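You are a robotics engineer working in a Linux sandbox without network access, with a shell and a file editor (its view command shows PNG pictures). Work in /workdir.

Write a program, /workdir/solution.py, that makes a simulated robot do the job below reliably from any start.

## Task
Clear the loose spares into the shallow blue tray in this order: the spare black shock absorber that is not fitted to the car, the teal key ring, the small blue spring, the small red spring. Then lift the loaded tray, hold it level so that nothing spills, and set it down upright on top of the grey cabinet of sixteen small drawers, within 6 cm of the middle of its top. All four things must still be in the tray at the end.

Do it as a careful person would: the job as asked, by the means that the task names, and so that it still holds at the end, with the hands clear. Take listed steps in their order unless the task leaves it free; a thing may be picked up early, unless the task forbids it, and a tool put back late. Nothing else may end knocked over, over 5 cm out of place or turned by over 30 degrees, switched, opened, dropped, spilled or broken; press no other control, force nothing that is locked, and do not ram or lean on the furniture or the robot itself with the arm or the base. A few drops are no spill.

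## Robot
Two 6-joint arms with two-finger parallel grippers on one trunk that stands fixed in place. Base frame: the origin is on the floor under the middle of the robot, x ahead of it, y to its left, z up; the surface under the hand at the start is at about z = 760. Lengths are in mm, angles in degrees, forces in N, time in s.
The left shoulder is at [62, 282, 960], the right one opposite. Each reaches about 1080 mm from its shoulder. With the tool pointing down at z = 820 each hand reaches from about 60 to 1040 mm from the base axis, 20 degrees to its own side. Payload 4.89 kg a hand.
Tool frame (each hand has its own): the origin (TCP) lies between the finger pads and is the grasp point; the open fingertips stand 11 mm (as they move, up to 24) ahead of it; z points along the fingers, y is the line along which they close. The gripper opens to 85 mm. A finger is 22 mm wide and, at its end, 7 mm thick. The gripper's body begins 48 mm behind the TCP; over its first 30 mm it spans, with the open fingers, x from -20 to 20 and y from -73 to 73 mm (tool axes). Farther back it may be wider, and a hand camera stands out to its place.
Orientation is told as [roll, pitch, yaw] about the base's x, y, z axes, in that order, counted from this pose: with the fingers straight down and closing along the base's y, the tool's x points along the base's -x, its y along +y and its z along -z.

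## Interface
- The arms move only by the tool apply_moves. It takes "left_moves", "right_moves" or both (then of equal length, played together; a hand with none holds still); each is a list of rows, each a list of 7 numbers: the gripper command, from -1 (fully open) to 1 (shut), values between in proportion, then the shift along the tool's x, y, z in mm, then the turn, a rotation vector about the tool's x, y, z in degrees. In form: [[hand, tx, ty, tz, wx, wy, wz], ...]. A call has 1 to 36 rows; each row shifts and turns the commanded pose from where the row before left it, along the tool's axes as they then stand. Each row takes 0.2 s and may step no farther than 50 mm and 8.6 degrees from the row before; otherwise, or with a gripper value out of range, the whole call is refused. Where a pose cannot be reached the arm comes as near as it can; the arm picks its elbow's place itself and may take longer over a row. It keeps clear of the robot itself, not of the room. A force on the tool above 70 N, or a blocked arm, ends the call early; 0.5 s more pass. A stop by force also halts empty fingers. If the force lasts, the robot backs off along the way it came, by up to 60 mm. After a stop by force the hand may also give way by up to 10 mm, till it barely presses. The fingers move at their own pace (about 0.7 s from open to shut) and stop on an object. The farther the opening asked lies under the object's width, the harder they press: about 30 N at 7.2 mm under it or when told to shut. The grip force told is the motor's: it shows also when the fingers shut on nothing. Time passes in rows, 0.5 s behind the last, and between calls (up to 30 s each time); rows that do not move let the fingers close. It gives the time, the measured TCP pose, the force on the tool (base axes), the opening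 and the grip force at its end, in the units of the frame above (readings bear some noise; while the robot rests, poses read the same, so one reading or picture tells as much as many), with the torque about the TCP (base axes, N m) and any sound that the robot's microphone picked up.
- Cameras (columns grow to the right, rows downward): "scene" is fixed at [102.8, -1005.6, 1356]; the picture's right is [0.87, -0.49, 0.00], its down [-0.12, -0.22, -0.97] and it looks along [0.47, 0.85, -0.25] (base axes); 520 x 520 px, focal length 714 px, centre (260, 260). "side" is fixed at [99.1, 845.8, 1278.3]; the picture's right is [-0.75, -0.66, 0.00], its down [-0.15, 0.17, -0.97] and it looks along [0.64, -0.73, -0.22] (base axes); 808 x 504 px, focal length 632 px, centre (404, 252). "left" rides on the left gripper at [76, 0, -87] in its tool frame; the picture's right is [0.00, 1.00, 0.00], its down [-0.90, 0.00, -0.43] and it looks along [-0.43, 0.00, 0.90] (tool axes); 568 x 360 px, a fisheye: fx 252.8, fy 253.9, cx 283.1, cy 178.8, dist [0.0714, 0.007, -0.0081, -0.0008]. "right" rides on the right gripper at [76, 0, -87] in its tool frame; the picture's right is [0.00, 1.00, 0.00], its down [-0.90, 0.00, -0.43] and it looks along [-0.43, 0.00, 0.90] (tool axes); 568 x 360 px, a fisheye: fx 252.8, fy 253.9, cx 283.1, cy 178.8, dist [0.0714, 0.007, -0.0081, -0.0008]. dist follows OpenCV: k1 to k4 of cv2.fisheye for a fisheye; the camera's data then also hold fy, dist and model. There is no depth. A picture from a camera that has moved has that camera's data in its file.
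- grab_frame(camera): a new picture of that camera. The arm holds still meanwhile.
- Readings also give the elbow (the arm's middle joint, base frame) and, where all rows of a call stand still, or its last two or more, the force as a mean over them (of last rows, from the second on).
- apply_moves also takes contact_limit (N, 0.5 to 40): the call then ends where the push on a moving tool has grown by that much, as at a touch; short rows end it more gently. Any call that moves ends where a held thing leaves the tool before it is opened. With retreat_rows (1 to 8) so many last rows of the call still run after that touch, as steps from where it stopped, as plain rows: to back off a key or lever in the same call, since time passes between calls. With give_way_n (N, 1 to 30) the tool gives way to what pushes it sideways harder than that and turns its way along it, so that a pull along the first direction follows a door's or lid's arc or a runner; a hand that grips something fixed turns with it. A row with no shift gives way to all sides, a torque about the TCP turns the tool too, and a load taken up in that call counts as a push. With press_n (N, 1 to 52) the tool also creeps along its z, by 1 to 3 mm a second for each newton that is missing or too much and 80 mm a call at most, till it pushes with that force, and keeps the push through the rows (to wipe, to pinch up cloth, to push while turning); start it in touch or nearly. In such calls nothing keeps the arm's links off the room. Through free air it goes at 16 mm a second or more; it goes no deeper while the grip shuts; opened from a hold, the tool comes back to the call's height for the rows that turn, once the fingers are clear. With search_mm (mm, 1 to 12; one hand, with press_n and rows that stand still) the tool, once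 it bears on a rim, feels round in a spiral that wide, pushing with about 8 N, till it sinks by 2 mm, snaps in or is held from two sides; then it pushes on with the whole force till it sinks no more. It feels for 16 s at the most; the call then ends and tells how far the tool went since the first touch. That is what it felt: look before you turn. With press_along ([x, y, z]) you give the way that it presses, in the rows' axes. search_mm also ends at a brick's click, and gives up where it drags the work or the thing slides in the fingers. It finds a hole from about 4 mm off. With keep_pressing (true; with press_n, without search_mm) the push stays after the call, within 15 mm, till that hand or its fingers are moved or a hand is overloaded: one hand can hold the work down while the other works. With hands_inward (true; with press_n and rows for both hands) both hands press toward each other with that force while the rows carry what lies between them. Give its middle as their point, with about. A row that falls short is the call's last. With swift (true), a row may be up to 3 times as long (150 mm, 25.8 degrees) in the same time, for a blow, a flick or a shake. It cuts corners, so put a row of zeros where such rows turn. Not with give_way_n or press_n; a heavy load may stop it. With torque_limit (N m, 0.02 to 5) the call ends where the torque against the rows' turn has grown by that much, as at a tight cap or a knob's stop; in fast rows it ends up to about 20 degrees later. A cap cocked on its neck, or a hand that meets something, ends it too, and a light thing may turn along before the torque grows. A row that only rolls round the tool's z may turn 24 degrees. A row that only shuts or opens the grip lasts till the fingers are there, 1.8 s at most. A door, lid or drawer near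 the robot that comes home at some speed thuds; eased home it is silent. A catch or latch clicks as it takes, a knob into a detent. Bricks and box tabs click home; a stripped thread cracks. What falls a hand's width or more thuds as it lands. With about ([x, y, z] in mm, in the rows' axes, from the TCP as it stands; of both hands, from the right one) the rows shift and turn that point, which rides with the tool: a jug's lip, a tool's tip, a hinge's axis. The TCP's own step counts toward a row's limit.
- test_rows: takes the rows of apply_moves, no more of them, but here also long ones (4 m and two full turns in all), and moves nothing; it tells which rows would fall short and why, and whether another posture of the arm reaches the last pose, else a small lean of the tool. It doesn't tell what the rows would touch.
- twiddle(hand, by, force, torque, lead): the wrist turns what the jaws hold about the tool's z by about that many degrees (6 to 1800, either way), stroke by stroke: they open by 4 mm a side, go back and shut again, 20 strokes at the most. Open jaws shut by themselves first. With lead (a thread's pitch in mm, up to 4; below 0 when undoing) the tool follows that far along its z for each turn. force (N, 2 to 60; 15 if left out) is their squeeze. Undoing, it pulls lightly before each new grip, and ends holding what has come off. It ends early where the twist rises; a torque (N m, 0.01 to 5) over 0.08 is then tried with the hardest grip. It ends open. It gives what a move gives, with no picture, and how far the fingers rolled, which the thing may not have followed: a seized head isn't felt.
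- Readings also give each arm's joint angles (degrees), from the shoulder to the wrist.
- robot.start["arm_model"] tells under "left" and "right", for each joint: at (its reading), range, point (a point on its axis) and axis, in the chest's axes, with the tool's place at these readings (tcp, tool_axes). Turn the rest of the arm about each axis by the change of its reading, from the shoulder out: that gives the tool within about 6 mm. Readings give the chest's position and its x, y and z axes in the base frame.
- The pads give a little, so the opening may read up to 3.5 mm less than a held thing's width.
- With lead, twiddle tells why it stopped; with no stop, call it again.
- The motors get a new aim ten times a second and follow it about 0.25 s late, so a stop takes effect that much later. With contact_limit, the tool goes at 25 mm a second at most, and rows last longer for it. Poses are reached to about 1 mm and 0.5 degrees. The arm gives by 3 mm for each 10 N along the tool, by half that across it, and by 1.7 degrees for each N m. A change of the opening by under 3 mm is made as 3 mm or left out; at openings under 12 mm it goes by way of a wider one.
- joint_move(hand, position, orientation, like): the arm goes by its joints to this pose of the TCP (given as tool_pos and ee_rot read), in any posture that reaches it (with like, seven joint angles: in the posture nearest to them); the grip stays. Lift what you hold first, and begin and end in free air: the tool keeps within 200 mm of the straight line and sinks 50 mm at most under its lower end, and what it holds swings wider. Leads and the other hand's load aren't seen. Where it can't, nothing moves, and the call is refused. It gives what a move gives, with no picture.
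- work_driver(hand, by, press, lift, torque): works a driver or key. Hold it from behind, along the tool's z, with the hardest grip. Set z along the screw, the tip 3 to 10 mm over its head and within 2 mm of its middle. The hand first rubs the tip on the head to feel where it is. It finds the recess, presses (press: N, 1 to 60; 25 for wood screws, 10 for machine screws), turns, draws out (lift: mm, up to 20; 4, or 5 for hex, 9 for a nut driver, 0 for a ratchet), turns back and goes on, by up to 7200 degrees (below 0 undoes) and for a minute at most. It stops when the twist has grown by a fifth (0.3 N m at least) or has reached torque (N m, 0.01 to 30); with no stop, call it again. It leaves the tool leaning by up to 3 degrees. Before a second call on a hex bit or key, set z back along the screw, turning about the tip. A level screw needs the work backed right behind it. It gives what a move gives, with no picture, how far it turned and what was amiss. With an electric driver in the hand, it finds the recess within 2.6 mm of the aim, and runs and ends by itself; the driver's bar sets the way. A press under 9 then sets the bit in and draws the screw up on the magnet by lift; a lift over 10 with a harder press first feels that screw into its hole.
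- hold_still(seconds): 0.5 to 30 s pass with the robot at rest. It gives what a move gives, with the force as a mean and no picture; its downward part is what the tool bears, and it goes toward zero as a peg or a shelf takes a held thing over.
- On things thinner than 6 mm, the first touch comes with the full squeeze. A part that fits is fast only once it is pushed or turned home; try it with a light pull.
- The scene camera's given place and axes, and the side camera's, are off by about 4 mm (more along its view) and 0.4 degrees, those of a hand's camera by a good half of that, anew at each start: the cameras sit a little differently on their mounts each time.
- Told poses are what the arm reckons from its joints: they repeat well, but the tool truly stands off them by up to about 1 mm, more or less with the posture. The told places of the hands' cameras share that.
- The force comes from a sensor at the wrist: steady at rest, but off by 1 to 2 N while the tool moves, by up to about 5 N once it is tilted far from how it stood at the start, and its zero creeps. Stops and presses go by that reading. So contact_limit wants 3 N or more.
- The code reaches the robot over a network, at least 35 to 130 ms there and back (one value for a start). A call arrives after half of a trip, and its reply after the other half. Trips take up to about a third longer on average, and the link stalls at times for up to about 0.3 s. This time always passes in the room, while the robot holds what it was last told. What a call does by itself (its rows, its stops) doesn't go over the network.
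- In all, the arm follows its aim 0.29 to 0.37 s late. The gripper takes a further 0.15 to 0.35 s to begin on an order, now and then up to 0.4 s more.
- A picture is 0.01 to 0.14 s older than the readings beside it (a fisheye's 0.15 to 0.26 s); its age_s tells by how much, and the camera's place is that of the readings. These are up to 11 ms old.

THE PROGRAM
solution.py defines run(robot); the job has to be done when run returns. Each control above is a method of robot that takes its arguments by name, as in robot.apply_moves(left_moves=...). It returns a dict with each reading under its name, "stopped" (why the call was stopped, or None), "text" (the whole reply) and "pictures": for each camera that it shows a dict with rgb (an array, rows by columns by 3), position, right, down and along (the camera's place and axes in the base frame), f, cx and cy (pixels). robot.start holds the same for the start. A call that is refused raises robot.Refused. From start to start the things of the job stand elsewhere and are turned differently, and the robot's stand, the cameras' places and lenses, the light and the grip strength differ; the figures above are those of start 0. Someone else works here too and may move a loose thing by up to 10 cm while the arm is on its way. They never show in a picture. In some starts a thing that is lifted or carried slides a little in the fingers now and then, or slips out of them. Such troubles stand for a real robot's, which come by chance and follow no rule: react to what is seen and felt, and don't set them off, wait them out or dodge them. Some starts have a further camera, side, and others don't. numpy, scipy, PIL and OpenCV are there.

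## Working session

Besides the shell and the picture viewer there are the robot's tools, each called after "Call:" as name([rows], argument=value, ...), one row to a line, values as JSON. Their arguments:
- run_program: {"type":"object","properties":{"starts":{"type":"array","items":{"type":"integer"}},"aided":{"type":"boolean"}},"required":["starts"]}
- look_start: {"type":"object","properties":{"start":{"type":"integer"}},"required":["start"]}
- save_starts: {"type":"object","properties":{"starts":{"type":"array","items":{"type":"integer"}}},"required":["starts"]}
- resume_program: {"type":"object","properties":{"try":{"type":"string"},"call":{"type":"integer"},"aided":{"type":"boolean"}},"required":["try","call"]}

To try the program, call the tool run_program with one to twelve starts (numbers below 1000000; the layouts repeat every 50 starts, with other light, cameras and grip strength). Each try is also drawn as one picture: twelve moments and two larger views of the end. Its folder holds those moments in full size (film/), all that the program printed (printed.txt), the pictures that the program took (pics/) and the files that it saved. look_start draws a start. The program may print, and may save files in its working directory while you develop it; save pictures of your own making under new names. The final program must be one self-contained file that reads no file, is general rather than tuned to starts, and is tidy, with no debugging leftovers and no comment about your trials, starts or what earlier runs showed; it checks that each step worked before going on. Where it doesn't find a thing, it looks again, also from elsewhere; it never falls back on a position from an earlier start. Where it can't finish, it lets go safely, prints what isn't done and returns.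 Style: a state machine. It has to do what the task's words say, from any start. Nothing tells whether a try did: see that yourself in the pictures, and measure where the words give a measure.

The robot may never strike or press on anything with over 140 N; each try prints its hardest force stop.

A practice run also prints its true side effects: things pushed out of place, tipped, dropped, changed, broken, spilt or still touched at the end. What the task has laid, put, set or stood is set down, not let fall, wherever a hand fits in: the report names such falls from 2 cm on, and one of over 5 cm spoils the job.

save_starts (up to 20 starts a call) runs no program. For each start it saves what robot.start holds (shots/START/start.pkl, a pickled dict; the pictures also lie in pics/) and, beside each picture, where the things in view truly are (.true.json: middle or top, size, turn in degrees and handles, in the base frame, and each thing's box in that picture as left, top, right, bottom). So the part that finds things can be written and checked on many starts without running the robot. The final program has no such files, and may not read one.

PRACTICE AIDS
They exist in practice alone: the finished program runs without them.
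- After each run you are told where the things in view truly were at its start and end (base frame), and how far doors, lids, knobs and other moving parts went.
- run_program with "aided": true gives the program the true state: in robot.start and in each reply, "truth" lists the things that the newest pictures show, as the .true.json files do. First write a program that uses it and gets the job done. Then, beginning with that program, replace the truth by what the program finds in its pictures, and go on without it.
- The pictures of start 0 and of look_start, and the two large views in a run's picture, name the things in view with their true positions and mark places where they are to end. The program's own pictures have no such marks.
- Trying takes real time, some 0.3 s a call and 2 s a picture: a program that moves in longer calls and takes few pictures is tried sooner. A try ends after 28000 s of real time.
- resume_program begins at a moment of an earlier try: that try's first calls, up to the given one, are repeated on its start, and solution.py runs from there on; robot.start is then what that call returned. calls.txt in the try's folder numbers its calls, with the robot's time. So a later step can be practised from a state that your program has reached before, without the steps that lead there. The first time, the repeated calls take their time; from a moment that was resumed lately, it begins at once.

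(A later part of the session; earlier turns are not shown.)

```bash
cd /workdir && ls && wc -l src/*.py devwrap.py ex_body.py && cat mk.sh && cat ex_body.py
```

```text
__pycache__
base.py
dev.py
devwrap.py
ed.py
ex_body.py
exp_fob.py
lg.py
lo.sh
m1.py
m2.py
m3.py
mk.sh
mont.py
pics
runs
shots
solution.py
src
src_old1
src_old2
start0
su.py
su.sh
t1.py
t10.py
t11.py
t12.py
t13.py
t14.py
t15.py
t16.py
t17.py
t18.py
t19.py
t2.py
t20.py
t21.py
t22.py
t23.py
t24.py
t25.py
t26.py
t3.py
t4.py
t5.py
t6.py
t7.py
t8.py
t9.py
tab.py
tab2.py
v
  157 src/a_geometry.py
  169 src/b_view.py
  357 src/c_find.py
  162 src/d_room.py
  464 src/e_arm.py
  461 src/f_job.py
   82 devwrap.py
   21 ex_body.py
 1873 total
#!/bin/bash
cd /workdir; if [ "$1" = final ]; then cat src/*.py > solution.py; else cat src/*.py devwrap.py > solution.py; fi; python -m py_compile solution.py && wc -l solution.py

def run(robot):
    import types
    st=dict(robot.start)
    st.setdefault("chest position",[0.1,0.1,960.0])
    if "arm_model" not in st: st["arm_model"]={"left":{"point":[[62,282,0]]},"right":{"point":[[62,-282,0]]}}
    robot.start.update(st)
    arm=Arm(robot,"right")
    def fob():
        t=[x for x in robot.grab_frame(camera="right")["truth"] if x["name"]=="key ring"]
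        return t[0] if t else None
    def go(p): return arm.follow(eased_path(arm.pose,p,1.0))
    go(Pose.tool([860,20,890],30,20)); t=fob()
    for pitch,yaw,press,d in ((24,50,5,(-10,-35)),(0,20,5,(-35,0)),(30,0,3,(0,-35)),(24,0,8,(30,0)),(12,40,5,(0,30))):
        c=Pose.level(t["centre"],t["yaw"]-11).outward([-6,-5,0]); c[2]=780
        arm.grip(0); goal=jaws_at(c,780,yaw,pitch,0,0)
        go(goal.shifted(30*UP)); arm.follow(arm.pose.steps_to(goal.shifted(4*UP),3,2)+goal.shifted(4*UP).steps_to(goal.shifted(-8*UP),0.8,2),contact_limit=4)
        a=arm.pose.at[2]-goal.at[2]; p0=arm.pose.at
        r=arm.shift(np.array([*d,0.0]),step=4,press_n=press,press_along=(-UP@arm.pose.axes).tolist())
        p1=arm.pose.at; arm.shift(60*UP); u=fob()
        print(pitch,press,"above %.1f"%a,"tool moved",(p1-p0).round(1),"fob moved",np.subtract(u["centre"],t["centre"]),"yaw",u["yaw"]-t["yaw"],r); t=u
```

```bash
cd /workdir && cat src/f_job.py
```

```text
# ---------------------------------------------------------------- the job

class Setback(Exception):
    """A step did not work; the job goes on from a fresh look."""


class Job:
    """The state machine. A state is a method that returns the next state, or None at the end.

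    choose -> find_cabinet, scan_bench                       (what is where)
           -> locate, look_round -> pick -> put -> inspect   (once for each spare)
           -> take_tray or shift_tray -> set_tray -> inspect (to the cabinet, or to a handier place)
           -> finish
    A setback in any state leads to recover, and too many of them to give_up.
    """
    HIGH_VIEWS = (((500, 200, 1250), 0, 15), ((700, 250, 1250), 0, 15))
    BENCH_VIEWS = {
        "left": (((600, 380, 1000), -30, 0), ((720, 230, 980), -90, 0), ((760, -40, 960), -25, 15),
                 ((620, 20, 980), -90, 0), ((450, 100, 1000), 0, 0)),
        "right": (((430, -300, 1000), 0, 0), ((640, -400, 940), 45, 0), ((790, -200, 930), 10, 10),
                  ((740, -100, 960), 110, 0), ((620, -200, 980), 90, 0))}
    SEARCH_SHIFTS = np.array([(0, 0, 0), (-30, 70, 20), (-50, -70, 20)])
    MOST_STEPS, MOST_SETBACKS = 160, 20

    def __init__(self, robot):
        self.arms = Arm(robot, "left"), Arm(robot, "right")
        self.room = Room()
        self.spare = self.stand = self.taken_from = None
        self.laid, self.hidden, self.inspected = {}, set(), True
        self.tries, self.tried_grasps, self.views = Counter(), [], []

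    def run(self):
        state = self.choose
        while state is not None:
            self.tries["step"] += 1
            if self.tries["step"] > self.MOST_STEPS or self.tries["setback"] > self.MOST_SETBACKS:
                state = self.give_up
            try:
                state = state()
            except Setback as setback:
                print(f"Setback: {setback}.")
                self.tries["setback"] += 1
                state = self.recover

    # ---- moves and looks that the states share

    def go(self, arm, goal):
        """Take an arm to a pose, with the other one out of its way."""
        for other in self.arms:
            if other is not arm and np.linalg.norm(other.pose.at - other.rest.at) > 20:
                self.travel(other, other.rest)
        self.travel(arm, goal)

    def travel(self, arm, goal):
        path = plan_route(self.room, arm, goal)
        if path is None:
            raise Setback(f"there is no clear way for the {arm.name} arm")
        stopped = arm.follow(path)
        self.check_grip(arm)
        if stopped:
            raise Setback(f"the {arm.name} arm stopped: {stopped}")

    def lower(self, arm, goal, feel=0.0):
        """Come down to the goal, and by feel farther; returns how far above it a touch came."""
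        near = goal.shifted(3 * UP)
        path = arm.pose.steps_to(near.shifted(18 * UP), 5.0, 2.0)
        path += path[-1].steps_to(near, 2.0, 2.0)
        path += near.steps_to(goal.shifted(-feel * UP), 0.8, 2.0)
        arm.follow(path, contact_limit=4)
        self.check_grip(arm)
        return arm.pose.at[2] - goal.at[2]

    def lift(self, arm, *legs):
        arm.shift(*legs, step=6)
        self.check_grip(arm)

    def close_on(self, arm, pose, size, width):
        arm.grip(0)
        arm.load = Load(arm.pose.inverse() @ pose, size, max(arm.opening, width - 4))
        self.check_grip(arm)

    def check_grip(self, arm):
        if arm.load and arm.opening < 0.6 * arm.load.width:
            self.lose_load(arm)

    def lose_load(self, arm):
        """The load is not in the hand: it is to be looked for under it, and in the tray if near."""
        room, spare = self.room, self.spare
        below = Pose.level(room.ground_under(arm.held.at), arm.held.yaw)
        if spare is None:
            room.tray, self.inspected = below, False
        else:
            room.spares[spare] = Place(below, arm.load.size)
            if room.tray and np.linalg.norm(below.at - room.tray.at) < 150:
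                room.contents[spare] = Place(Pose.level(TRAY_FLOOR * UP), spare.size)
                self.inspected = False
        arm.load = None
        raise Setback(f"the {spare.name if spare else 'tray'} is not in the hand")

    def best_of(self, grasps):
        """The cheapest grasp, counting against each how like it is to those already tried."""
        def likeness(pose):
            return sum(np.exp(-(np.linalg.norm(pose.at - old.at)
                                + np.linalg.norm(pose.turn_to(old))) / 15)
                       for old in self.tried_grasps)

        if not grasps:
            raise Setback("there is no room for a grasp")
        best = min(grasps[:200], key=lambda grasp: grasp.cost + 1.5 * likeness(grasp.pose))
        self.tried_grasps.append(best.pose)
        self.arm = best.arm
        return best

    def look_at(self, arms, point, seen_at, yaws, most_cost=50):
        """Views of a point by the arm that is best placed for it; none if neither is."""
        plans = [(*viewing_poses(self.room, arm, point, seen_at, yaws), arm) for arm in arms]
        cost, poses, arm = min(plans, key=lambda plan: plan[0] - plan[2].side * point[1] / 400)
        views = []
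        for pose in poses if cost < most_cost else ():
            self.go(arm, pose)
            views.append(arm.look())
        return views

    def look_at_tray(self, arm, aside=0):
        """Find the tray from close above, after a search round its last place if need be."""
        room = self.room
        if self.tray_is_up:
            close, searches = (0, aside, 85), [(0, 70, 100), (0, -70, 100)]
        else:
            close, searches = (50, aside, 105), [(40, 0, 220), (90, 120, 220), (0, -120, 220)]
        seen_at = close
        for _ in range(6):
            last = room.tray
            yaws = sorted(range(-150, 151, 30), key=lambda y: abs(wrapped(y - arm.pose.yaw - 180)))
            views = self.look_at([arm], last.at + 10 * UP, [seen_at], yaws)
            tray = find_tray(views, last.at - 190, last.at + 190, last.at[2]) if views else None
            if tray is not None:
                room.tray = tray.facing_like(last)
                if seen_at is close and np.linalg.norm(tray.at - last.at) < 30:
                    return views[0]
                seen_at = close
            elif searches:
                seen_at = searches.pop(0)
            else:
                break
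        room.tray, self.inspected = None, False
        raise Setback("the tray is not where it was")

    def confirm_tray(self, arm):
        """Look for the tray under the hand; returns the motion from where it was thought to be."""
        last = self.room.tray
        tray = fit_tray([arm.look()], last, reaches=(12, 8, 5, 5))
        if tray is None or np.linalg.norm(tray.at - last.at) > 6:
            raise Setback("the tray has moved")
        self.room.tray = tray
        return tray @ last.inverse()

    def tray_has_slid(self, arm):
        """Make sure that the tray is in the hand, and note it if it sits otherwise there."""
        view, thought = arm.look(), arm.held
        for reach in (12, 30):
            tray = fit_tray([view], thought, free=range(6), reaches=(reach, 12, 8, 5, 3, 3))
            if tray is not None and np.linalg.norm(tray.at - thought.at) < 20:
                if np.linalg.norm([tray.at - thought.at, thought.turn_to(tray)]) < 7:
                    return False
                arm.load.pose = arm.pose.inverse() @ tray
                return True
        if arm.opening < 1.5:
            self.lose_load(arm)
        return False

    @property
    def tray_is_up(self):
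        return self.room.tray is not None and self.room.tray.at[2] > self.room.cabinet_top[2] - 20

    # ---- states: what is where

    def choose(self):
        room = self.room
        if room.cabinet is None:
            return self.find_cabinet
        if self.arm.load:
            return self.set_tray if not self.spare else self.put if room.tray else self.scan_bench
        if room.tray and not self.inspected:
            return self.inspect
        self.spare = next((spare for spare in SPARES if spare not in room.contents), None)
        if room.tray is None or self.spare not in (None, *room.spares):
            return self.scan_bench
        if self.tray_is_up:
            centred = np.linalg.norm(room.tray.at - room.cabinet_top) < 50
            return self.shift_tray if self.spare else self.finish if centred else self.take_tray
        if self.tries["shift"] < 4 and tray_handicap(room, self.arms, room.tray) > 2.5:
            return self.shift_tray
        return self.locate if self.spare else self.take_tray

    def find_cabinet(self):
        left, right = self.arms
        if self.tries["cabinet"] == len(self.SEARCH_SHIFTS):
            return self.give_up
        shift = self.SEARCH_SHIFTS[self.tries["cabinet"]]
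        self.tries["cabinet"] += 1
        for arm in (right, left):
            self.travel(arm, arm.rest)
            arm.look()
        views = []
        for at, yaw, pitch in self.HIGH_VIEWS:
            self.go(left, Pose.tool(at + shift, yaw, pitch))
            views.append(left.look())
        self.room.cabinet = find_cabinet(views)
        return self.choose

    def scan_bench(self):
        room, first = self.room, self.room.clutter is None
        if self.tries["scan"] == len(self.SEARCH_SHIFTS):
            return self.give_up
        shift = self.SEARCH_SHIFTS[self.tries["scan"]]
        self.tries["scan"] += 1
        views = []
        for arm in self.arms:
            poses = [Pose.tool(at + shift, yaw, pitch) for at, yaw, pitch in self.BENCH_VIEWS[arm.name]]
            for pose, cost in zip(poses, pose_costs(room, arm, poses, arm.opening, arm.load)):
                if cost < 4:
                    self.go(arm, pose)
                    views.append(arm.look())
        if first:
            early = {arm: arm.calibrate() for arm in self.arms}
            views = [view for arm in self.arms for view in early[arm] if view.origin[2] < 1200]
            room.cabinet = fit_cabinet(sum(early.values(), []), room.cabinet) or room.cabinet
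            room.clutter = Clutter(room.cabinet)
        room.tray = room.tray or find_tray(views, (250, -550), (1100, 550))
        for spare in SPARES:
            if spare not in (*room.spares, *room.contents) and not (self.arm.load and spare is self.spare):
                place = room.find_spare(views, spare, BENCH_Z + 15)
                if place is not None:
                    room.spares[spare] = place
                elif spare in self.laid:
                    room.contents[spare] = self.laid[spare]
                    self.hidden.add(spare)
        room.take_in(sum(early.values(), []) if first else views)
        if room.tray and (self.arm.load or self.spare in (None, *room.spares, *room.contents)):
            self.tries["scan"] = 0
        return self.choose

    def inspect(self):
        """See that the spares which are taken to be in the tray are there, and where."""
        room = self.room
        unseen = set(room.contents)
        for aside in (0, 45, -45):
            seen = spares_in_tray(self.look_at_tray(self.arm, aside), room.tray)
            for spare in unseen & seen.keys():
                place = room.contents[spare]
                place.pose = seen[spare].facing_like(place.pose)
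                room.spares.pop(spare, None)
            unseen -= seen.keys()
            self.hidden -= seen.keys()
            if unseen <= self.hidden:
                break
        for spare in unseen - self.hidden:
            print(f"The {spare.name} does not show in the tray.")
            del room.contents[spare]
        self.inspected = True
        return self.choose

    # ---- states: a spare

    def locate(self):
        """Find the spare from close by, in two views."""
        room, spare = self.room, self.spare
        last = room.spares[spare].middle
        for height, yaws in ((125, (0, -30, 30, -60, 60, -90, 90)), (190, (90, -90, 60, -60, 0))):
            self.views = self.look_at(self.arms, last, ((30, 55, height), (30, -55, height)), yaws)
            place = room.find_spare(self.views, spare, last[2], near=last)
            if place is None:
                continue
            room.spares[spare] = place
            room.take_in(self.views)
            if height > 150 or np.linalg.norm(place.middle - last) > 40:
                return self.locate
            crowded = room.clutter.distance(place.middle[None] + 25 * UP)[0] < 50
            return self.look_round if crowded else self.pick
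        del room.spares[spare]
        raise Setback(f"the {spare.name} is not where it was")

    def look_round(self):
        """See a spare among other things from both sides too, to learn where fingers have room."""
        room, spare = self.room, self.spare
        place, views = room.spares[spare], []
        for yaws in ((90, 120, 60), (-90, -120, -60)):
            views += self.look_at(self.arms, place.middle, [(10, 0, 115)], yaws, most_cost=6)
        room.spares[spare] = room.find_spare(self.views + views, spare, place.middle[2]) or place
        room.take_in(views)
        return self.pick

    def pick(self):
        room, spare = self.room, self.spare
        place = room.spares[spare]
        grasp = self.best_of(spare_grasps(room, self.arms, spare, place))
        arm = grasp.arm
        arm.grip(grasp.opening)
        self.go(arm, grasp.pose.shifted(HOVER * UP))
        seen = [s for s in sightings(arm.look(), spare, place.middle[2]) if s.miss(place.middle) < 6]
        if not seen:
            raise Setback(f"the {spare.name} does not show under the hand")
        shift = seen[0].at_height(place.middle[2]) - place.middle
        above = self.lower(arm, grasp.pose.shifted(shift), feel=0 if place.upright else 12)
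        if above > 4:
            raise Setback(f"something is in the way of the {spare.name}")
        if not place.upright:
            rise = (above + tip_height(spare, place)
                    + fingertip_depth(grasp.width) - fingertip_depth(grasp.opening))
            shift = seen[0].at_height(place.middle[2] + rise) - place.middle
            arm.shift(grasp.pose.at + shift - arm.pose.at)
        squared = Pose.level(place.pose.at + shift, place.pose.yaw + grasp.skew)
        self.close_on(arm, squared, place.size, spare.width)
        del room.spares[spare]
        doubtful = grasp.makeshift or abs(arm.opening - spare.width) > 3
        if (doubtful or overhung(room, spare, place)) and self.tries["regrip", spare] < 4:
            self.tries["regrip", spare] += 1
            arm.shift(UP, way_out(room, arm, (15, 35), openness=0.05), step=4, contact_limit=8)
            room.spares[spare] = Place(arm.release(grasp.opening), place.size)
            arm.shift(HOVER * UP)
            arm.grip(FULL_OPENING)
            return self.locate
        self.lift(arm, HOVER * UP)
        return self.put

    def put(self):
        room, spare, arm = self.room, self.spare, self.arm
        self.look_at_tray(arm)
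        slack = (2 if spare.kind == "spring" else 5) + 5 * self.tries["put", spare]
        cost, goal = tray_spot(room, arm, spare, arm.load, slack)
        if not np.isfinite(cost):
            raise Setback("the hand cannot reach into the tray")
        self.go(arm, goal.shifted(35 * UP))
        goal = self.confirm_tray(arm) @ goal
        above = self.lower(arm, goal, feel=3)
        self.confirm_tray(arm)
        if above > (8 if self.tries["put", spare] < 2 else 19):
            self.tries["put", spare] += 1
            raise Setback(f"the {spare.name} met something above the tray's floor")
        size = arm.load.size
        pose = room.tray.inverse() @ arm.release(arm.opening + RELEASE_GAP)
        self.laid[spare] = room.contents[spare] = Place(pose, size)
        self.inspected = False
        arm.shift(HOVER * UP)
        arm.grip(FULL_OPENING)
        return self.inspect

    # ---- states: the tray

    def shift_tray(self):
        """Take up the tray, by a wall if need be, to stand it where there is room round it."""
        def grasps(arms):
            return tray_grasps(self.room, arms, self.room.tray, (-20, 0, 20), pinches=True)

        self.tries["shift"] += 1
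        self.look_at_tray(next((grasp.arm for grasp in grasps(self.arms)), self.arm))
        grasp = self.best_of(grasps(self.arms))
        stand = better_stand(self.room, self.arms, grasp)
        if stand is None:
            raise Setback("there is no better place for the tray")
        return self.take_up(grasp, stand)

    def take_tray(self):
        self.look_at_tray(next((grasp.arm for grasp in final_grasps(self.room, self.arms, self.room.tray)), self.arm))
        return self.take_up(self.best_of(final_grasps(self.room, self.arms, self.room.tray, 3)), None)

    def take_up(self, grasp, stand):
        room, arm = self.room, grasp.arm
        self.spare, self.stand = None, stand
        arm.grip(grasp.opening)
        self.go(arm, grasp.pose.shifted(HOVER * UP))
        goal = self.confirm_tray(arm) @ grasp.pose
        if self.lower(arm, goal) > 3:
            raise Setback("something is in the way of the tray")
        self.confirm_tray(arm)
        self.close_on(arm, room.tray, TRAY_SIZE, grasp.width)
        self.taken_from, room.tray = room.tray, None
        self.lift(arm, 3 * UP, way_out(room, arm, (0, 12, 25)), (SKIM - 3) * UP)
        return self.set_tray

    def set_tray(self):
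        """Carry the tray level to its stand on the bench or, with none, to the cabinet."""
        room, arm = self.room, self.arm
        self.tray_has_slid(arm)
        goal = self.tray_goal(arm)
        for back, height in [(0, SKIM)] if self.stand else [(170, HOVER), (0, SKIM)]:
            self.go(arm, goal.shifted(height * UP - back * room.cabinet.axes[:, 0]))
            if self.tray_has_slid(arm):
                return self.set_tray
        if self.lower(arm, goal, feel=8) > 16:
            raise Setback("something is under the tray")
        held = arm.release(min(arm.opening + 14, FULL_OPENING))
        room.tray, self.inspected = Pose.level(room.ground_under(held.at), held.yaw), False
        arm.shift(SKIM * UP, step=6)
        if not self.tray_is_up:
            arm.shift((HOVER - SKIM) * UP)
            arm.grip(FULL_OPENING)
        return self.inspect

    def tray_goal(self, arm):
        if self.stand is not None:
            return self.stand @ arm.load.pose.inverse()
        cost, goal = cabinet_spot(self.room, arm, arm.load.pose)
        if not np.isfinite(cost):
            self.stand = self.taken_from
            raise Setback("the tray has turned in the hand, and needs a new grip")
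        return goal

    # ---- states: setbacks and the end

    def recover(self):
        room, arm = self.room, self.arm
        if not arm.load:
            arm.grip(max(arm.asked_opening, 20))
        if room.cabinet is not None:
            height = arm.pose.at[2] - room.ground_under(arm.pose.at)[2]
            if height < HOVER + 15:
                arm.shift((SKIM if arm.pose.at[2] > room.cabinet_top[2] else HOVER) * UP)
        self.check_grip(arm)
        if not arm.load:
            arm.grip(FULL_OPENING)
        return self.choose

    def give_up(self):
        """Set down what is held, and tell what is left to do."""
        room, arm = self.room, self.arm
        if arm.load:
            spot = Pose.level(open_spots(room, arm.held.at)[0], arm.held.yaw)
            goal = spot @ arm.load.pose.inverse()
            with suppress(Setback):
                self.go(arm, goal.shifted(HOVER * UP))
            if arm.load:
                with suppress(Setback):
                    self.lower(arm, goal.shifted((arm.pose.at - goal.at) * (1 - UP)), feel=10)
            arm.load = None
            arm.grip(min(arm.opening + 14, FULL_OPENING))
            arm.shift(HOVER * UP)
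        undone = [f"the {spare.name} is not in the tray" for spare in SPARES
                  if spare not in room.contents]
        print("Not done:", "; ".join(undone + ["the tray is not set on the cabinet."]))
        return self.park()

    def finish(self):
        for spare in self.hidden:
            print(f"The {spare.name} was laid in the tray, but could not be made out there again.")
        off = np.linalg.norm(self.room.tray.at - self.room.cabinet_top)
        print(f"Done: the loaded tray stands {off:.0f} mm from the middle of the cabinet's top.")
        return self.park()

    def park(self):
        for arm in self.arms:
            with suppress(Setback):
                self.travel(arm, arm.rest)


def run(robot):
    Job(robot).run()
```

```bash
cd /workdir && cat src/e_arm.py
```

```text
# ---------------------------------------------------------------- the arms

def hand_spheres(opening):
    """The gripper, its camera and the wrist's last link as (x, y, z, radius, margin)."""
    tip, half = fingertip_depth(opening), opening / 2
    spheres = [(0, 0, -72, 26, 15), (-44, 0, -97, 24, 15), (84, 0, -97, 23, 15)]
    spheres += [(0, 0, z, 41, 15) for z in range(-125, -270, -35)]
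    for side in (1, -1):
        spheres += [(x, side * (half + 3.5), tip - 4, 4, 5) for x in (-7.5, 0, 7.5)]
        spheres += [(x, side * (half + 7), tip - back, 7, 6)
                    for x in (-4, 4) for back in (13, 24, 35)]
        spheres += [(x, side * (half + 14), tip - 48, 13, 9) for x in (-7, 7)]
        spheres += [(0, side * (0.6 * half + 30), tip - 68, 19, 12),
                    (0, side * (0.25 * half + 44), -78, 21, 15)]
    return np.array(spheres, float)


@dataclass
class Load:
    """What a hand holds: a box standing on a pose in the tool frame, and the jaws' opening."""
    pose: Pose
    size: np.ndarray
    width: float

    def spheres(self):
        radius = min(self.size) / 2
        spans = [np.linspace(radius - s / 2, s / 2 - radius, int(s / 20) + 1) for s in self.size]
        centres = self.pose.outward(box_corners(*spans[:2], (self.size[2] / 2,)))
        return np.column_stack([centres, np.tile([radius, 8], (len(centres), 1))])


class Arm:
    """One arm: its readings, its camera, a model of its links, and plain moves."""
    UPPER_ARM, FOREARM, SIDE_STEP, WRIST_STEP, TOOL_LENGTH = 425.0, 392.0, 134.0, 100.0, 242.0
    LONGEST_REACH, WRIST_RANGE = 810.0, 172.0

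    def __init__(self, robot, name):
        self.robot, self.name, self.side = robot, name, 1 if name == "left" else -1
        self.shoulder = np.add(robot.start["chest position"],
                               robot.start["arm_model"][name]["point"][0])
        self.rest = Pose.tool([380.0, 380.0 * self.side, 1200.0])
        self.asked_opening = FULL_OPENING
        self.mount_error, self.white = np.zeros(3), None
        self.load = None
        self.first_views = []
        self._read(robot.start)

    def _read(self, reply):
        turn = Rotation.from_euler("xyz", reply[f"{self.name}_ee_rot"], degrees=True)
        self.pose = Pose(np.array(reply[f"{self.name}_tool_pos"], float),
                         turn.as_matrix() @ FINGERS_DOWN)
        self.opening = float(np.clip(reply[f"{self.name}_gripper_width"], 0, FULL_OPENING))

    def spheres(self, poses, opening, load=None):
        """Spheres round the arm at each pose, and how hard each pose is to take (inf: not)."""
        at, axes = np.array([p.at for p in poses]), np.array([p.axes for p in poses])
        along = axes[:, :, 2]
        wrist = at - self.TOOL_LENGTH * along
        out = wrist - self.shoulder
        radius = np.hypot(out[:, 0], out[:, 1])
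        bearing = (np.arctan2(out[:, 1], out[:, 0])
                   + self.side * np.arcsin(np.minimum(self.SIDE_STEP / radius, 1)))
        ahead = np.column_stack([np.cos(bearing), np.sin(bearing), np.zeros(len(at))])
        left = np.cross(UP, ahead)
        link = unit(np.cross(along, left))
        knee = wrist - self.WRIST_STEP * link
        forearm_end = knee + self.side * self.SIDE_STEP * left
        span = forearm_end - self.shoulder
        reach = np.linalg.norm(span, axis=1, keepdims=True)
        part = (self.UPPER_ARM ** 2 - self.FOREARM ** 2 + reach ** 2) / (2 * reach)
        rise = np.sqrt(np.maximum(self.UPPER_ARM ** 2 - part ** 2, 0))
        elbow = self.shoulder + unit(span) * part + np.cross(unit(span), left) * rise
        links = [knee + t * link for t in (-20, 15, 55)]
        links += [knee + self.side * t * left for t in (45, 90, 125, 150)]
        links += [forearm_end + t * (elbow - forearm_end) for t in np.arange(0.12, 1, 0.14)]
        hand = np.vstack([hand_spheres(opening)] + ([load.spheres()] if load else []))
        centres = np.concatenate([at[:, None] + hand[:, :3] @ axes.transpose(0, 2, 1),
                                  np.stack(links, axis=1)], axis=1)
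        radii = np.append(hand[:, 3], np.full(len(links), 46.0))
        margins = np.append(hand[:, 4], np.full(len(links), 25.0))
        twist = np.degrees(np.arccos(np.clip(-(axes[:, :, 0] * link).sum(axis=1), -1, 1)))
        reach = reach[:, 0]
        strain = (0.3 * (twist / 180) ** 2 + 3 * ramp(twist, 130, self.WRIST_RANGE) ** 2
                  + ramp(reach, 770, self.LONGEST_REACH) ** 2
                  + 2 * ramp(reach, 800, self.LONGEST_REACH) ** 2)
        possible = ((reach < self.LONGEST_REACH) & (reach > 230) & (radius > 200)
                    & (twist < self.WRIST_RANGE))
        return (centres, radii, margins), np.where(possible, strain, np.inf)

    def follow(self, poses, **options):
        """Move through poses, one row each. Returns why the move stopped early, or None."""
        command = float(1 - 2 * self.asked_opening / FULL_OPENING)
        for first in range(0, len(poses), 36):
            part = poses[first:first + 36]
            rows = [[command, *before.inward(pose.at).tolist(), *before.turn_to(pose).tolist()]
                    for before, pose in zip([self.pose, *part], part)]
            try:
                reply = self.robot.apply_moves(**{f"{self.name}_moves": rows}, **options)
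            except self.robot.Refused as refusal:
                return str(refusal)
            self._read(reply)
            if reply["stopped"]:
                return reply["stopped"]
            if np.linalg.norm(self.pose.at - part[-1].at) > 8:
                return "it fell short"
        return None

    def shift(self, *legs, step=8.0, **options):
        """Move by these vectors one after the other, without turning."""
        path = [self.pose]
        for leg in filter(np.any, legs):
            path += path[-1].steps_to(path[-1].shifted(leg), step, 5.0)
        return self.follow(path[1:], **options)

    def grip(self, opening):
        """Open or shut the jaws and wait for them; returns the opening that they came to."""
        if opening != self.asked_opening:
            self.asked_opening = opening
            self.follow([self.pose])
        return self.opening

    @property
    def held(self):
        """The pose of the load."""
        return self.pose @ self.load.pose

    def release(self, opening):
        """Let go of the load; returns its pose."""
        pose, self.load = self.held, None
        self.grip(opening)
        return pose

    def look(self):
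        picture = self.robot.grab_frame(camera=self.name)["pictures"][self.name]
        view = View(picture, self.pose, self.opening, self.mount_error, self.white)
        self.white = view.white if self.white is None else self.white
        if self.first_views is not None:
            self.first_views.append(view)
        return view

    def calibrate(self):
        """Measure the camera's place in the views so far, and return them corrected for it."""
        views, self.first_views = self.first_views, None
        self.mount_error = measure_mount_error(views)
        return [View(v.picture, v.tool, v.opening, self.mount_error, self.white) for v in views]


# ---------------------------------------------------------------- planning

def pose_costs(room, arm, poses, opening, load=None, ignore=(), care=4):
    spheres, strain = arm.spheres(poses, opening, load)
    return strain + care * room.risk(*spheres, ignore) ** 2


def eased_path(start, goal, pace, whole_turns=0, bow=(0, 0, 0)):
    """Poses from start to goal that set off and arrive gently, bowed out by a vector.

    The turn about the vertical is kept apart from the lean, so a level load stays level.
    """
    yaw = wrapped(goal.yaw - start.yaw) + 360 * whole_turns
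    lean = start.turn_to(Pose(goal.at, turned(UP, -yaw) @ goal.axes))
    way = np.linalg.norm(goal.at - start.at) + np.pi * np.linalg.norm(bow)
    rows = max(way / 42, (abs(yaw) + np.linalg.norm(lean)) / 7.5) / pace
    if rows < 0.01:
        return []
    count = int(rows) + 3
    speeds = np.minimum(np.minimum(np.arange(1, count + 1), np.arange(count, 0, -1)) / 2, 1)
    parts = (np.cumsum(speeds) / speeds.sum())[:, None]
    points = start.at + parts * (goal.at - start.at) + np.sin(np.pi * parts) * bow
    axes = (Rotation.from_rotvec(parts * yaw * UP, degrees=True).as_matrix() @ start.axes
            @ Rotation.from_rotvec(parts * lean, degrees=True).as_matrix())
    return [Pose(*frame) for frame in zip(points, axes)]


def routes(start, goal, pace):
    """Ways from one pose to another: straight, bowed, or up, over and down."""
    def corner(end, height, pull):
        return Pose(np.array([max(end.at[0] - pull, min(end.at[0], 420)), end.at[1], height]),
                    end.axes)

    other_way = -np.sign(wrapped(goal.yaw - start.yaw))
    for whole_turns, pull in product((0, other_way), (0, 120, 240)):
        for lift in (0, 40):
            yield eased_path(start, goal, pace, whole_turns, (-pull / 2, 0, lift))
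        for lift in (0, 30, 60, 110, 180, 260):
            height = max(start.at[2], goal.at[2]) + lift
            up, down = corner(start, height, pull), corner(goal, height, pull)
            yield (eased_path(start, up, pace) + eased_path(up, down, pace, whole_turns)
                   + eased_path(down, goal, pace))


def plan_route(room, arm, goal):
    """The best way for the tool to the goal, or None."""
    best_cost, best = np.inf, None
    for path in routes(arm.pose, goal, pace=0.6 if arm.load else 1.0):
        if not path:
            return []
        if len(path) >= best_cost:
            continue
        (centres, radii, margins), strain = arm.spheres(path, arm.opening, arm.load)
        if np.isinf(strain[2:]).any() or np.isinf(room.risk(centres[2:], radii, margins)).any():
            continue
        between = (centres[1:] + centres[:-1]) / 2
        risk = room.risk(np.concatenate([centres[2:], between[1:]]), radii + 8, margins + 2)
        cost = 10 * (np.minimum(risk, 10) ** 2).sum() + len(path)
        if cost < best_cost:
            best_cost, best = cost, path
    return best


def way_out(room, arm, lengths, openness=0.0):
    """The level shift, of one of these lengths, after which a load lifts most freely.

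    With openness, room round the load at the end of the shift counts as well.
    """
    shifts = np.array([length * turned(UP, yaw)[:, 0]
                       for length, yaw in product(lengths, range(0, 360, 20))])
    stages = [(0.3, 3), (0.6, 3), (1, 3), (1, 15), (1, 30), (1, HOVER)]
    poses = [arm.pose.shifted(part * shift + rise * UP)
             for shift, (part, rise) in product(shifts, stages)]
    costs = np.minimum(pose_costs(room, arm, poses, arm.opening, arm.load), 50)
    middles = arm.held.at + arm.load.size[2] / 2 * UP + shifts
    around = np.minimum(room.gaps(middles), 50) + np.minimum(room.gaps(middles + 60 * UP), 50)
    return shifts[np.argmin(costs.reshape(len(shifts), -1).mean(axis=1) - openness * around
                            + np.linalg.norm(shifts, axis=1) / 60)]


def viewing_poses(room, arm, point, seen_at, yaws):
    """Clear tool poses of one orientation that have the point at each of seen_at in the tool
    frame, or as much to one side. Returns their cost and the poses; yaws are in order of liking.
    """
    poses, costs = [], []
    for (rank, yaw), pitch, roll, aside in product(enumerate(yaws), range(0, 45, 8),
                                                   (0, -15, 15), (0, -40, 40)):
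        axes = Pose.tool(point, yaw, pitch, roll).axes
        poses += [Pose(point - axes @ np.add(at, (0, aside, 0)), axes) for at in seen_at]
        costs.append(0.15 * rank + (pitch / 25) ** 2 + (roll / 20) ** 2 + (aside / 50) ** 2)
    costs += pose_costs(room, arm, poses, arm.opening, arm.load).reshape(len(costs), -1).sum(axis=1)
    first = costs.argmin() * len(seen_at)
    return costs.min(), poses[first:first + len(seen_at)]


@dataclass
class Grasp:
    """A tool pose, the opening on the way there, the width gripped, and the skew to it.

    A makeshift grasp only serves to draw a spare out of a tight place.
    """
    arm: Arm
    pose: Pose
    opening: float
    width: float
    cost: float
    skew: float = 0.0
    makeshift: bool = False


def jaws_at(point, ground, yaw, pitch, roll, width):
    """The tool pose whose jaws, shut to width, hold the point with their lowest corner at ground."""
    axes = Pose.tool(point, yaw, pitch, roll).axes
    tip = np.array([np.clip(pitch / 5, -6, 6), 0, fingertip_depth(width)])
    corners = box_corners((-11, 11), (-width / 2 - 7, width / 2 + 7), (tip[2],))
    height = ground - ((corners - tip) @ axes[2]).min()
    on_axis = point + axes[:, 2] * (height - point[2]) / axes[2, 2]
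    return Pose(on_axis - axes @ tip, axes)


def ranked(room, grasps, ignore, care=4):
    """The grasps that can be reached, also from above, the cheapest first."""
    for arm, opening, width in {(grasp.arm, grasp.opening, grasp.width) for grasp in grasps}:
        group = [g for g in grasps if (g.arm, g.opening, g.width) == (arm, opening, width)]
        costs = [pose_costs(room, arm, [g.pose.shifted(lift * UP) for g in group], jaws,
                            ignore=ignore, care=care)
                 for lift, jaws in ((HOVER, opening), (0, opening), (0, width))]
        for grasp, cost in zip(group, np.max(costs, axis=0)):
            grasp.cost += cost
    return sorted((g for g in grasps if np.isfinite(g.cost)), key=lambda g: g.cost)


def tip_height(spare, place):
    """How far above the ground the fingertips take a spare."""
    return 9.0 if place.upright else 0.7 if spare.kind == "fob" else 2.0


def footprint(spare, size):
    """Points on the ground that a spare covers, in its own frame."""
    points = ground_grid(-size / 2, size / 2 + 0.1, 2.0, 0).reshape(-1, 3)
    x, y = np.abs(points[:, 0]), np.abs(points[:, 1])
    if spare.kind == "shock":
        return points[(x < 25) | (y < 4)]
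    if spare.kind == "fob":
        ring_and_chain = ground_grid((8, -6), (33, 19), 2.0, 0).reshape(-1, 3)
        return np.vstack([points[x / 22 + y / 16 < 1.1], ring_and_chain])
    return points[np.hypot(x, y) < size[0] / 2 + 1]


def overhung(room, spare, place):
    """Whether something stands out over a spare, so that it cannot be lifted straight up."""
    points = place.pose.outward(footprint(spare, place.size)) + place.size[2] * UP
    return room.gaps(np.vstack([points + 12 * UP, points + 35 * UP]), (spare,)).min() < 1.5


def spare_holds(spare, place):
    """Where jaws can close on a spare, as (cost, point, skew, opening, makeshift).

    Best is squarely across its middle; the jaws square up a spare that lies a little askew.
    """
    if place.upright:
        return [(0.0, place.middle, skew, spare.width + 15, False) for skew in range(-90, 90, 15)]
    alongs, skews = {"shock": ({0: 0, -14: 0.8, 10: 0.8}, (0, 8, 25)),
                     "fob": ({-4: 0, -13: 1.0, 21: 2.5}, (0, 10, 20, 35, 50, 70)),
                     "spring": ({0: 0}, (0, 10, 20, 90))}[spare.kind]
    body, holds = footprint(spare, place.size), []
    for along, skew in product(alongs, sorted({*skews, *(-skew for skew in skews)})):
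        jaws = Pose.level([along, 0, place.size[2] / 2], skew)
        x, y, _ = jaws.inward(body).T
        between = y[np.abs(x) < 11.5]
        point = (place.pose @ jaws).outward([0, (between.max() + between.min()) / 2, 0])
        cost = alongs[along] + 2.5 * (1 - np.exp(-(skew / 30) ** 2))
        span = round(max(np.ptp(between), spare.width))
        holds += [(cost + tight, point, skew, span + play, cost > 1.2)
                  for play, tight in ((15, 0.0), (9, 0.6))]
    return sorted(holds, key=lambda hold: hold[0])


def spare_grasps(room, arms, spare, place):
    """The better ways to take a spare from above, the cheapest first."""
    ground = place.pose.at[2] + tip_height(spare, place)
    rolls = (0, -4, 4) if spare.kind == "fob" else (0, -4, 4, -8, 8)
    best = []
    for cost, point, skew, opening, makeshift in spare_holds(spare, place):
        if best and cost > best[0].cost + 1:
            break
        grasps = []
        for flip, pitch, roll in product((0, 180), range(-36, 37, 6), rolls):
            pose = jaws_at(point, ground, place.pose.yaw + skew + flip, pitch, roll, spare.width)
            lean = (pitch / 22) ** 2 + (roll / 5) ** 2 + cost * abs(pitch) / 40
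            grasps += [Grasp(arm, pose, opening, spare.width, cost + lean, skew, makeshift)
                       for arm in arms]
        best = sorted(best + ranked(room, grasps, (spare,), care=10), key=lambda g: g.cost)
    return best


def tray_grasps(room, arms, tray, pitches, pinches=False):
    """Ways to take the tray across its width or, with pinches, by one of its walls."""
    holds = [([x, 0], 0, TRAY_SIZE[1], FULL_OPENING, 2.5, (x / 25) ** 2)
             for x in range(-24, 25, 12)]
    if pinches:
        ends = (TRAY_SIZE - TRAY_WALL) / 2
        for side, along in product((1, -1), (-20, 0, 20)):
            cost = 0.5 + (along / 25) ** 2
            holds += [([along, side * ends[1]], 0, TRAY_WALL, 17.0, 6.0, cost),
                      ([side * ends[0], along / 2], 90, TRAY_WALL, 17.0, 6.0, cost + 0.3)]
    grasps = []
    for (spot, yaw, width, opening, lift, cost), flip, pitch in product(holds, (0, 180), pitches):
        pose = jaws_at(tray.outward([*spot, 11]), tray.at[2] + lift, tray.yaw + yaw + flip,
                       pitch, 0, width)
        grasps += [Grasp(arm, pose, opening, width, cost + (pitch / 40) ** 2) for arm in arms]
    return ranked(room, grasps, ("tray",))


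def cabinet_spot(room, arm, tray_in_hand):
    """The tool pose that stands the held tray near the middle of the cabinet, with its cost."""
    poses, costs = [], []
    for x, y, yaw in product((0, -8, -16), (-15, 0, 15), range(0, 360, 10)):
        tray = room.cabinet @ Pose.level([x, y, CABINET_SIZE[2]], yaw)
        poses.append(tray @ tray_in_hand.inverse())
        costs.append((x / 25) ** 2 + (y / 30) ** 2)
    costs = costs + pose_costs(room, arm, [p.shifted(SKIM * UP) for p in poses],
                               FULL_OPENING, ignore=("tray",))
    return costs.min(), poses[costs.argmin()]


def final_grasps(room, arms, tray, count=1):
    """The best few grasps of the tray from which the same arm can stand it on the cabinet."""
    best = []
    for grasp in tray_grasps(room, arms, tray, (-28, -22, -16, 0, 16, 22, 28)):
        if len(best) == count and grasp.cost >= best[-1].cost:
            break
        grasp.cost += cabinet_spot(room, grasp.arm, grasp.pose.inverse() @ tray)[0]
        if np.isfinite(grasp.cost):
            best = sorted(best + [grasp], key=lambda g: g.cost)[:count]
    return best


def tray_handicap(room, arms, tray):
    """How awkward it is to load the tray where it stands, and to take it up from there."""
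    over = [tray @ Pose.tool([x, 0, 30], yaw) for x in (-20, 20) for yaw in (90, -90)]
    loading = [pose_costs(room, arm, over, 25.0, ignore=("tray", *room.contents))
               .reshape(2, 2).min(axis=1).max() for arm in arms]
    return min((grasp.cost for grasp in final_grasps(room, arms, tray)), default=np.inf) + loading[1]


def open_spots(room, near):
    """Points on the bench within easy reach, the most open and the nearest first."""
    spots = ground_grid((460, -200), (760, 260), 15.0, BENCH_Z).reshape(-1, 3)
    clearance = np.minimum(room.gaps(spots + 8 * UP, ignore=("tray", *room.contents)), 130)
    return spots[np.argsort(0.1 * np.linalg.norm(spots - near, axis=1) - clearance)]


def better_stand(room, arms, grasp):
    """A clear, handy place on the bench to which this grasp can bring the tray, or None."""
    in_hand = grasp.pose.inverse() @ room.tray
    best_cost, best = np.inf, None
    for spot, turn in product(open_spots(room, room.tray.at)[:12:4], range(-90, 91, 30)):
        tray = Pose.level(spot, room.tray.yaw + turn)
        cost = (turn / 150) ** 2 + pose_costs(room, grasp.arm, [tray @ in_hand.inverse()],
                                              grasp.opening, ignore=("tray", *room.contents))[0]
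        if cost < best_cost:
            cost += tray_handicap(room, arms, tray)
        if cost < best_cost:
            best_cost, best = cost, tray
    return best


def tray_spot(room, arm, spare, load, slack):
    """The tool pose that lays the held spare on a free part of the tray's floor, with its cost.

    The spare is given slack at both ends. Where walls or earlier spares leave the fingers no
    room, the pose is a little higher.
    """
    grid = ground_grid((-100, -100), (100, 100), 1.0, 0)
    beyond = np.maximum(np.abs(grid[..., 0]) - TRAY_SIZE[0] / 2,
                        np.abs(grid[..., 1]) - TRAY_SIZE[1] / 2) + TRAY_WALL
    heights = np.where(beyond > -1, TRAY_SIZE[2] - TRAY_FLOOR, 0.0)
    for other, place in room.contents.items():
        index = (place.pose.outward(footprint(other, place.size))[:, :2] + 100).round().astype(int)
        np.maximum.at(heights, tuple(np.clip(index, 0, 199).T), place.size[2])
    heights = ndimage.maximum_filter(heights, 3)
    room_left = ndimage.distance_transform_edt(heights == 0)

    opening = load.width + RELEASE_GAP
    tip = fingertip_depth(opening)
    fingers = np.array([[x, side * (opening / 2 + y), tip - back] for side in (1, -1)
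                        for x, (y, back) in product((-11, -4, 4, 11), ((0, 0), (7, 0), (7, 10)))]
                       + [[x, side * (opening / 2 + 13.5), tip - 5]
                          for side, x in product((1, -1), (-8, 0, 8))])
    fingers, body = load.pose.inward(fingers), footprint(spare, load.size)
    loose = np.vstack([body + [slack, 0, 0], body - [slack, 0, 0]])
    spots = ground_grid((-38, -26), (39, 27), 2.0, 0).reshape(-1, 1, 3)
    poses, costs = [], []
    for yaw in range(0, 360, 10):
        def under(field, points):
            index = (spots + points @ turned(UP, yaw).T + 100).round().astype(int)
            return field[index[..., 0], index[..., 1]]

        raised = np.maximum(under(heights, fingers) + 0.5 - fingers[:, 2], 0).max(axis=1)
        rests_on = under(heights, body).max(axis=1)
        cost = (np.maximum(raised, rests_on) / 6 + 3 * (rests_on > 0)
                + 50 * (under(beyond, body).max(axis=1) > -1)
                + 2 * ramp(under(room_left, body).min(axis=1), 5, 0) ** 2
                + 2 * ramp(under(beyond, loose).max(axis=1), -3, 1) ** 2
                + 0.3 * ramp(under(room_left, fingers).min(axis=1), 3, 0)
                - (spare.kind != "spring") * np.minimum(np.abs(spots[:, 0, 0]), 22) / 7)
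        for index in np.argsort(cost)[:4]:
            lift = TRAY_FLOOR + max(raised[index], rests_on[index])
            spot = Pose.level(spots[index, 0] + lift * UP, yaw)
            poses.append(room.tray @ spot @ load.pose.inverse())
            costs.append(cost[index])
    costs = costs + pose_costs(room, arm, poses, opening, ignore=("tray", *room.contents))
    costs += arm.spheres([pose.shifted(HOVER * UP) for pose in poses], opening)[1]
    return costs.min(), poses[costs.argmin()]
```

Call:
resume_program(try="014_start0", call=66, aided=true)

```text
start 0: the program ran to its end; ended at 191 s after 28 calls; force stops 0; side effects: none; picture: runs/016_start0/film.png
truly, at the start (base frame, mm): shock absorber middle [884.0, -228.0, 781.0], turned -90.0 degrees; parts tray middle [586.0, 48.0, 770.0], turned -111.0 degrees; key ring middle [908.0, 76.0, 777.0], turned 180.0 degrees; shock spring middle [800.0, 190.0, 772.0], turned -4.0 degrees; shock spring middle [691.0, 40.0, 772.0], turned -150.0 degrees; small parts cabinet top top [985.0, 315.0, 1060.0], turned -90.0 degrees
truly, at the end (base frame, mm): shock absorber middle [570.0, 28.0, 772.0], turned 18.0 degrees; parts tray middle [586.0, 48.0, 770.0], turned -111.0 degrees; key ring middle [929.0, 11.0, 777.0], turned 180.0 degrees; shock spring middle [800.0, 190.0, 772.0], turned -4.0 degrees; shock spring middle [691.0, 40.0, 772.0], turned -150.0 degrees; small parts cabinet top top [985.0, 315.0, 1060.0], turned -90.0 degrees; plastic pit board middle [940.0, -73.0, 767.0], turned -90.0 degrees; hex driver middle [1037.0, -61.0, 849.0], turned -95.0 degrees; hex driver middle [1035.0, -81.0, 849.0], turned -95.0 degrees; digital caliper middle [934.0, -137.0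, 805.0], turned -90.0 degrees; hex driver middle [1033.0, -102.0, 849.0], turned -95.0 degrees; upper bearings drawer middle [980.0, 169.0, 862.0], slid to 0.0 (shut 0.0, open 125.0); small sealed box middle [969.0, -139.0, 786.0], turned -90.0 degrees; lower bearings drawer middle [980.0, 169.0, 789.0], slid to 0.0 (shut 0.0, open 125.0); hex driver middle [1032.0, -122.0, 849.0], turned -95.0 degrees; tool stand middle [1031.0, -120.0, 861.0], turned -90.0 degrees
truly, parts that move: upper wheel nuts drawer slides from 0 (shut) to 125 (open) mm: 0 at the start, 0 to 0 on the way, 0 at the end; upper washers drawer slides from 0 (shut) to 125 (open) mm: 0 at the start, 0 to 0 on the way, 0 at the end; drive pins drawer slides from 0 (shut) to 125 (open) mm: 0 at the start, 0 to 0 on the way, 0 at the end; lower wheel nuts drawer slides from 0 (shut) to 125 (open) mm: 0 at the start, 0 to 0 on the way, 0 at the end; upper screws drawer slides from 0 (shut) to 125 (open) mm: 0 at the start, 0 to 0 on the way, 0 at the end; lower washers drawer slides from 0 (shut) to 125 (open) mm: 0 at the start, 0 to 0 on the way, 0 at the end; shocks drawer slides from 0 (shut) to 125 (open) mm: 0 at the start, 0 to 0 on the way, 0 at the end; upper spur gears drawer slides from 0 (shut) to 125 (open) mm: 0 at the start, 0 to 0 on the way, 0 at the end
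24 5 above 0.1 tool moved [ -9.1 -34.   -0.1] fob moved [ -9. -34.   0.] yaw 0.0 None
0 5 above 38.7 tool moved [-35.   -0.3 -13.8] fob moved [0. 0. 0.] yaw 0.0 it fell short
30 3 above -0.0 tool moved [  0.2 -34.8   0. ] fob moved [  0. -31.   0.] yaw 0.0 None
24 8 above 0.1 tool moved [29.7  0.  -0.1] fob moved [30.  0.  0.] yaw 0.0 None
12 5 above 27.1 tool moved [-1.   5.2 -2.6] fob moved [0. 0. 0.] yaw 0.0 it fell short
```

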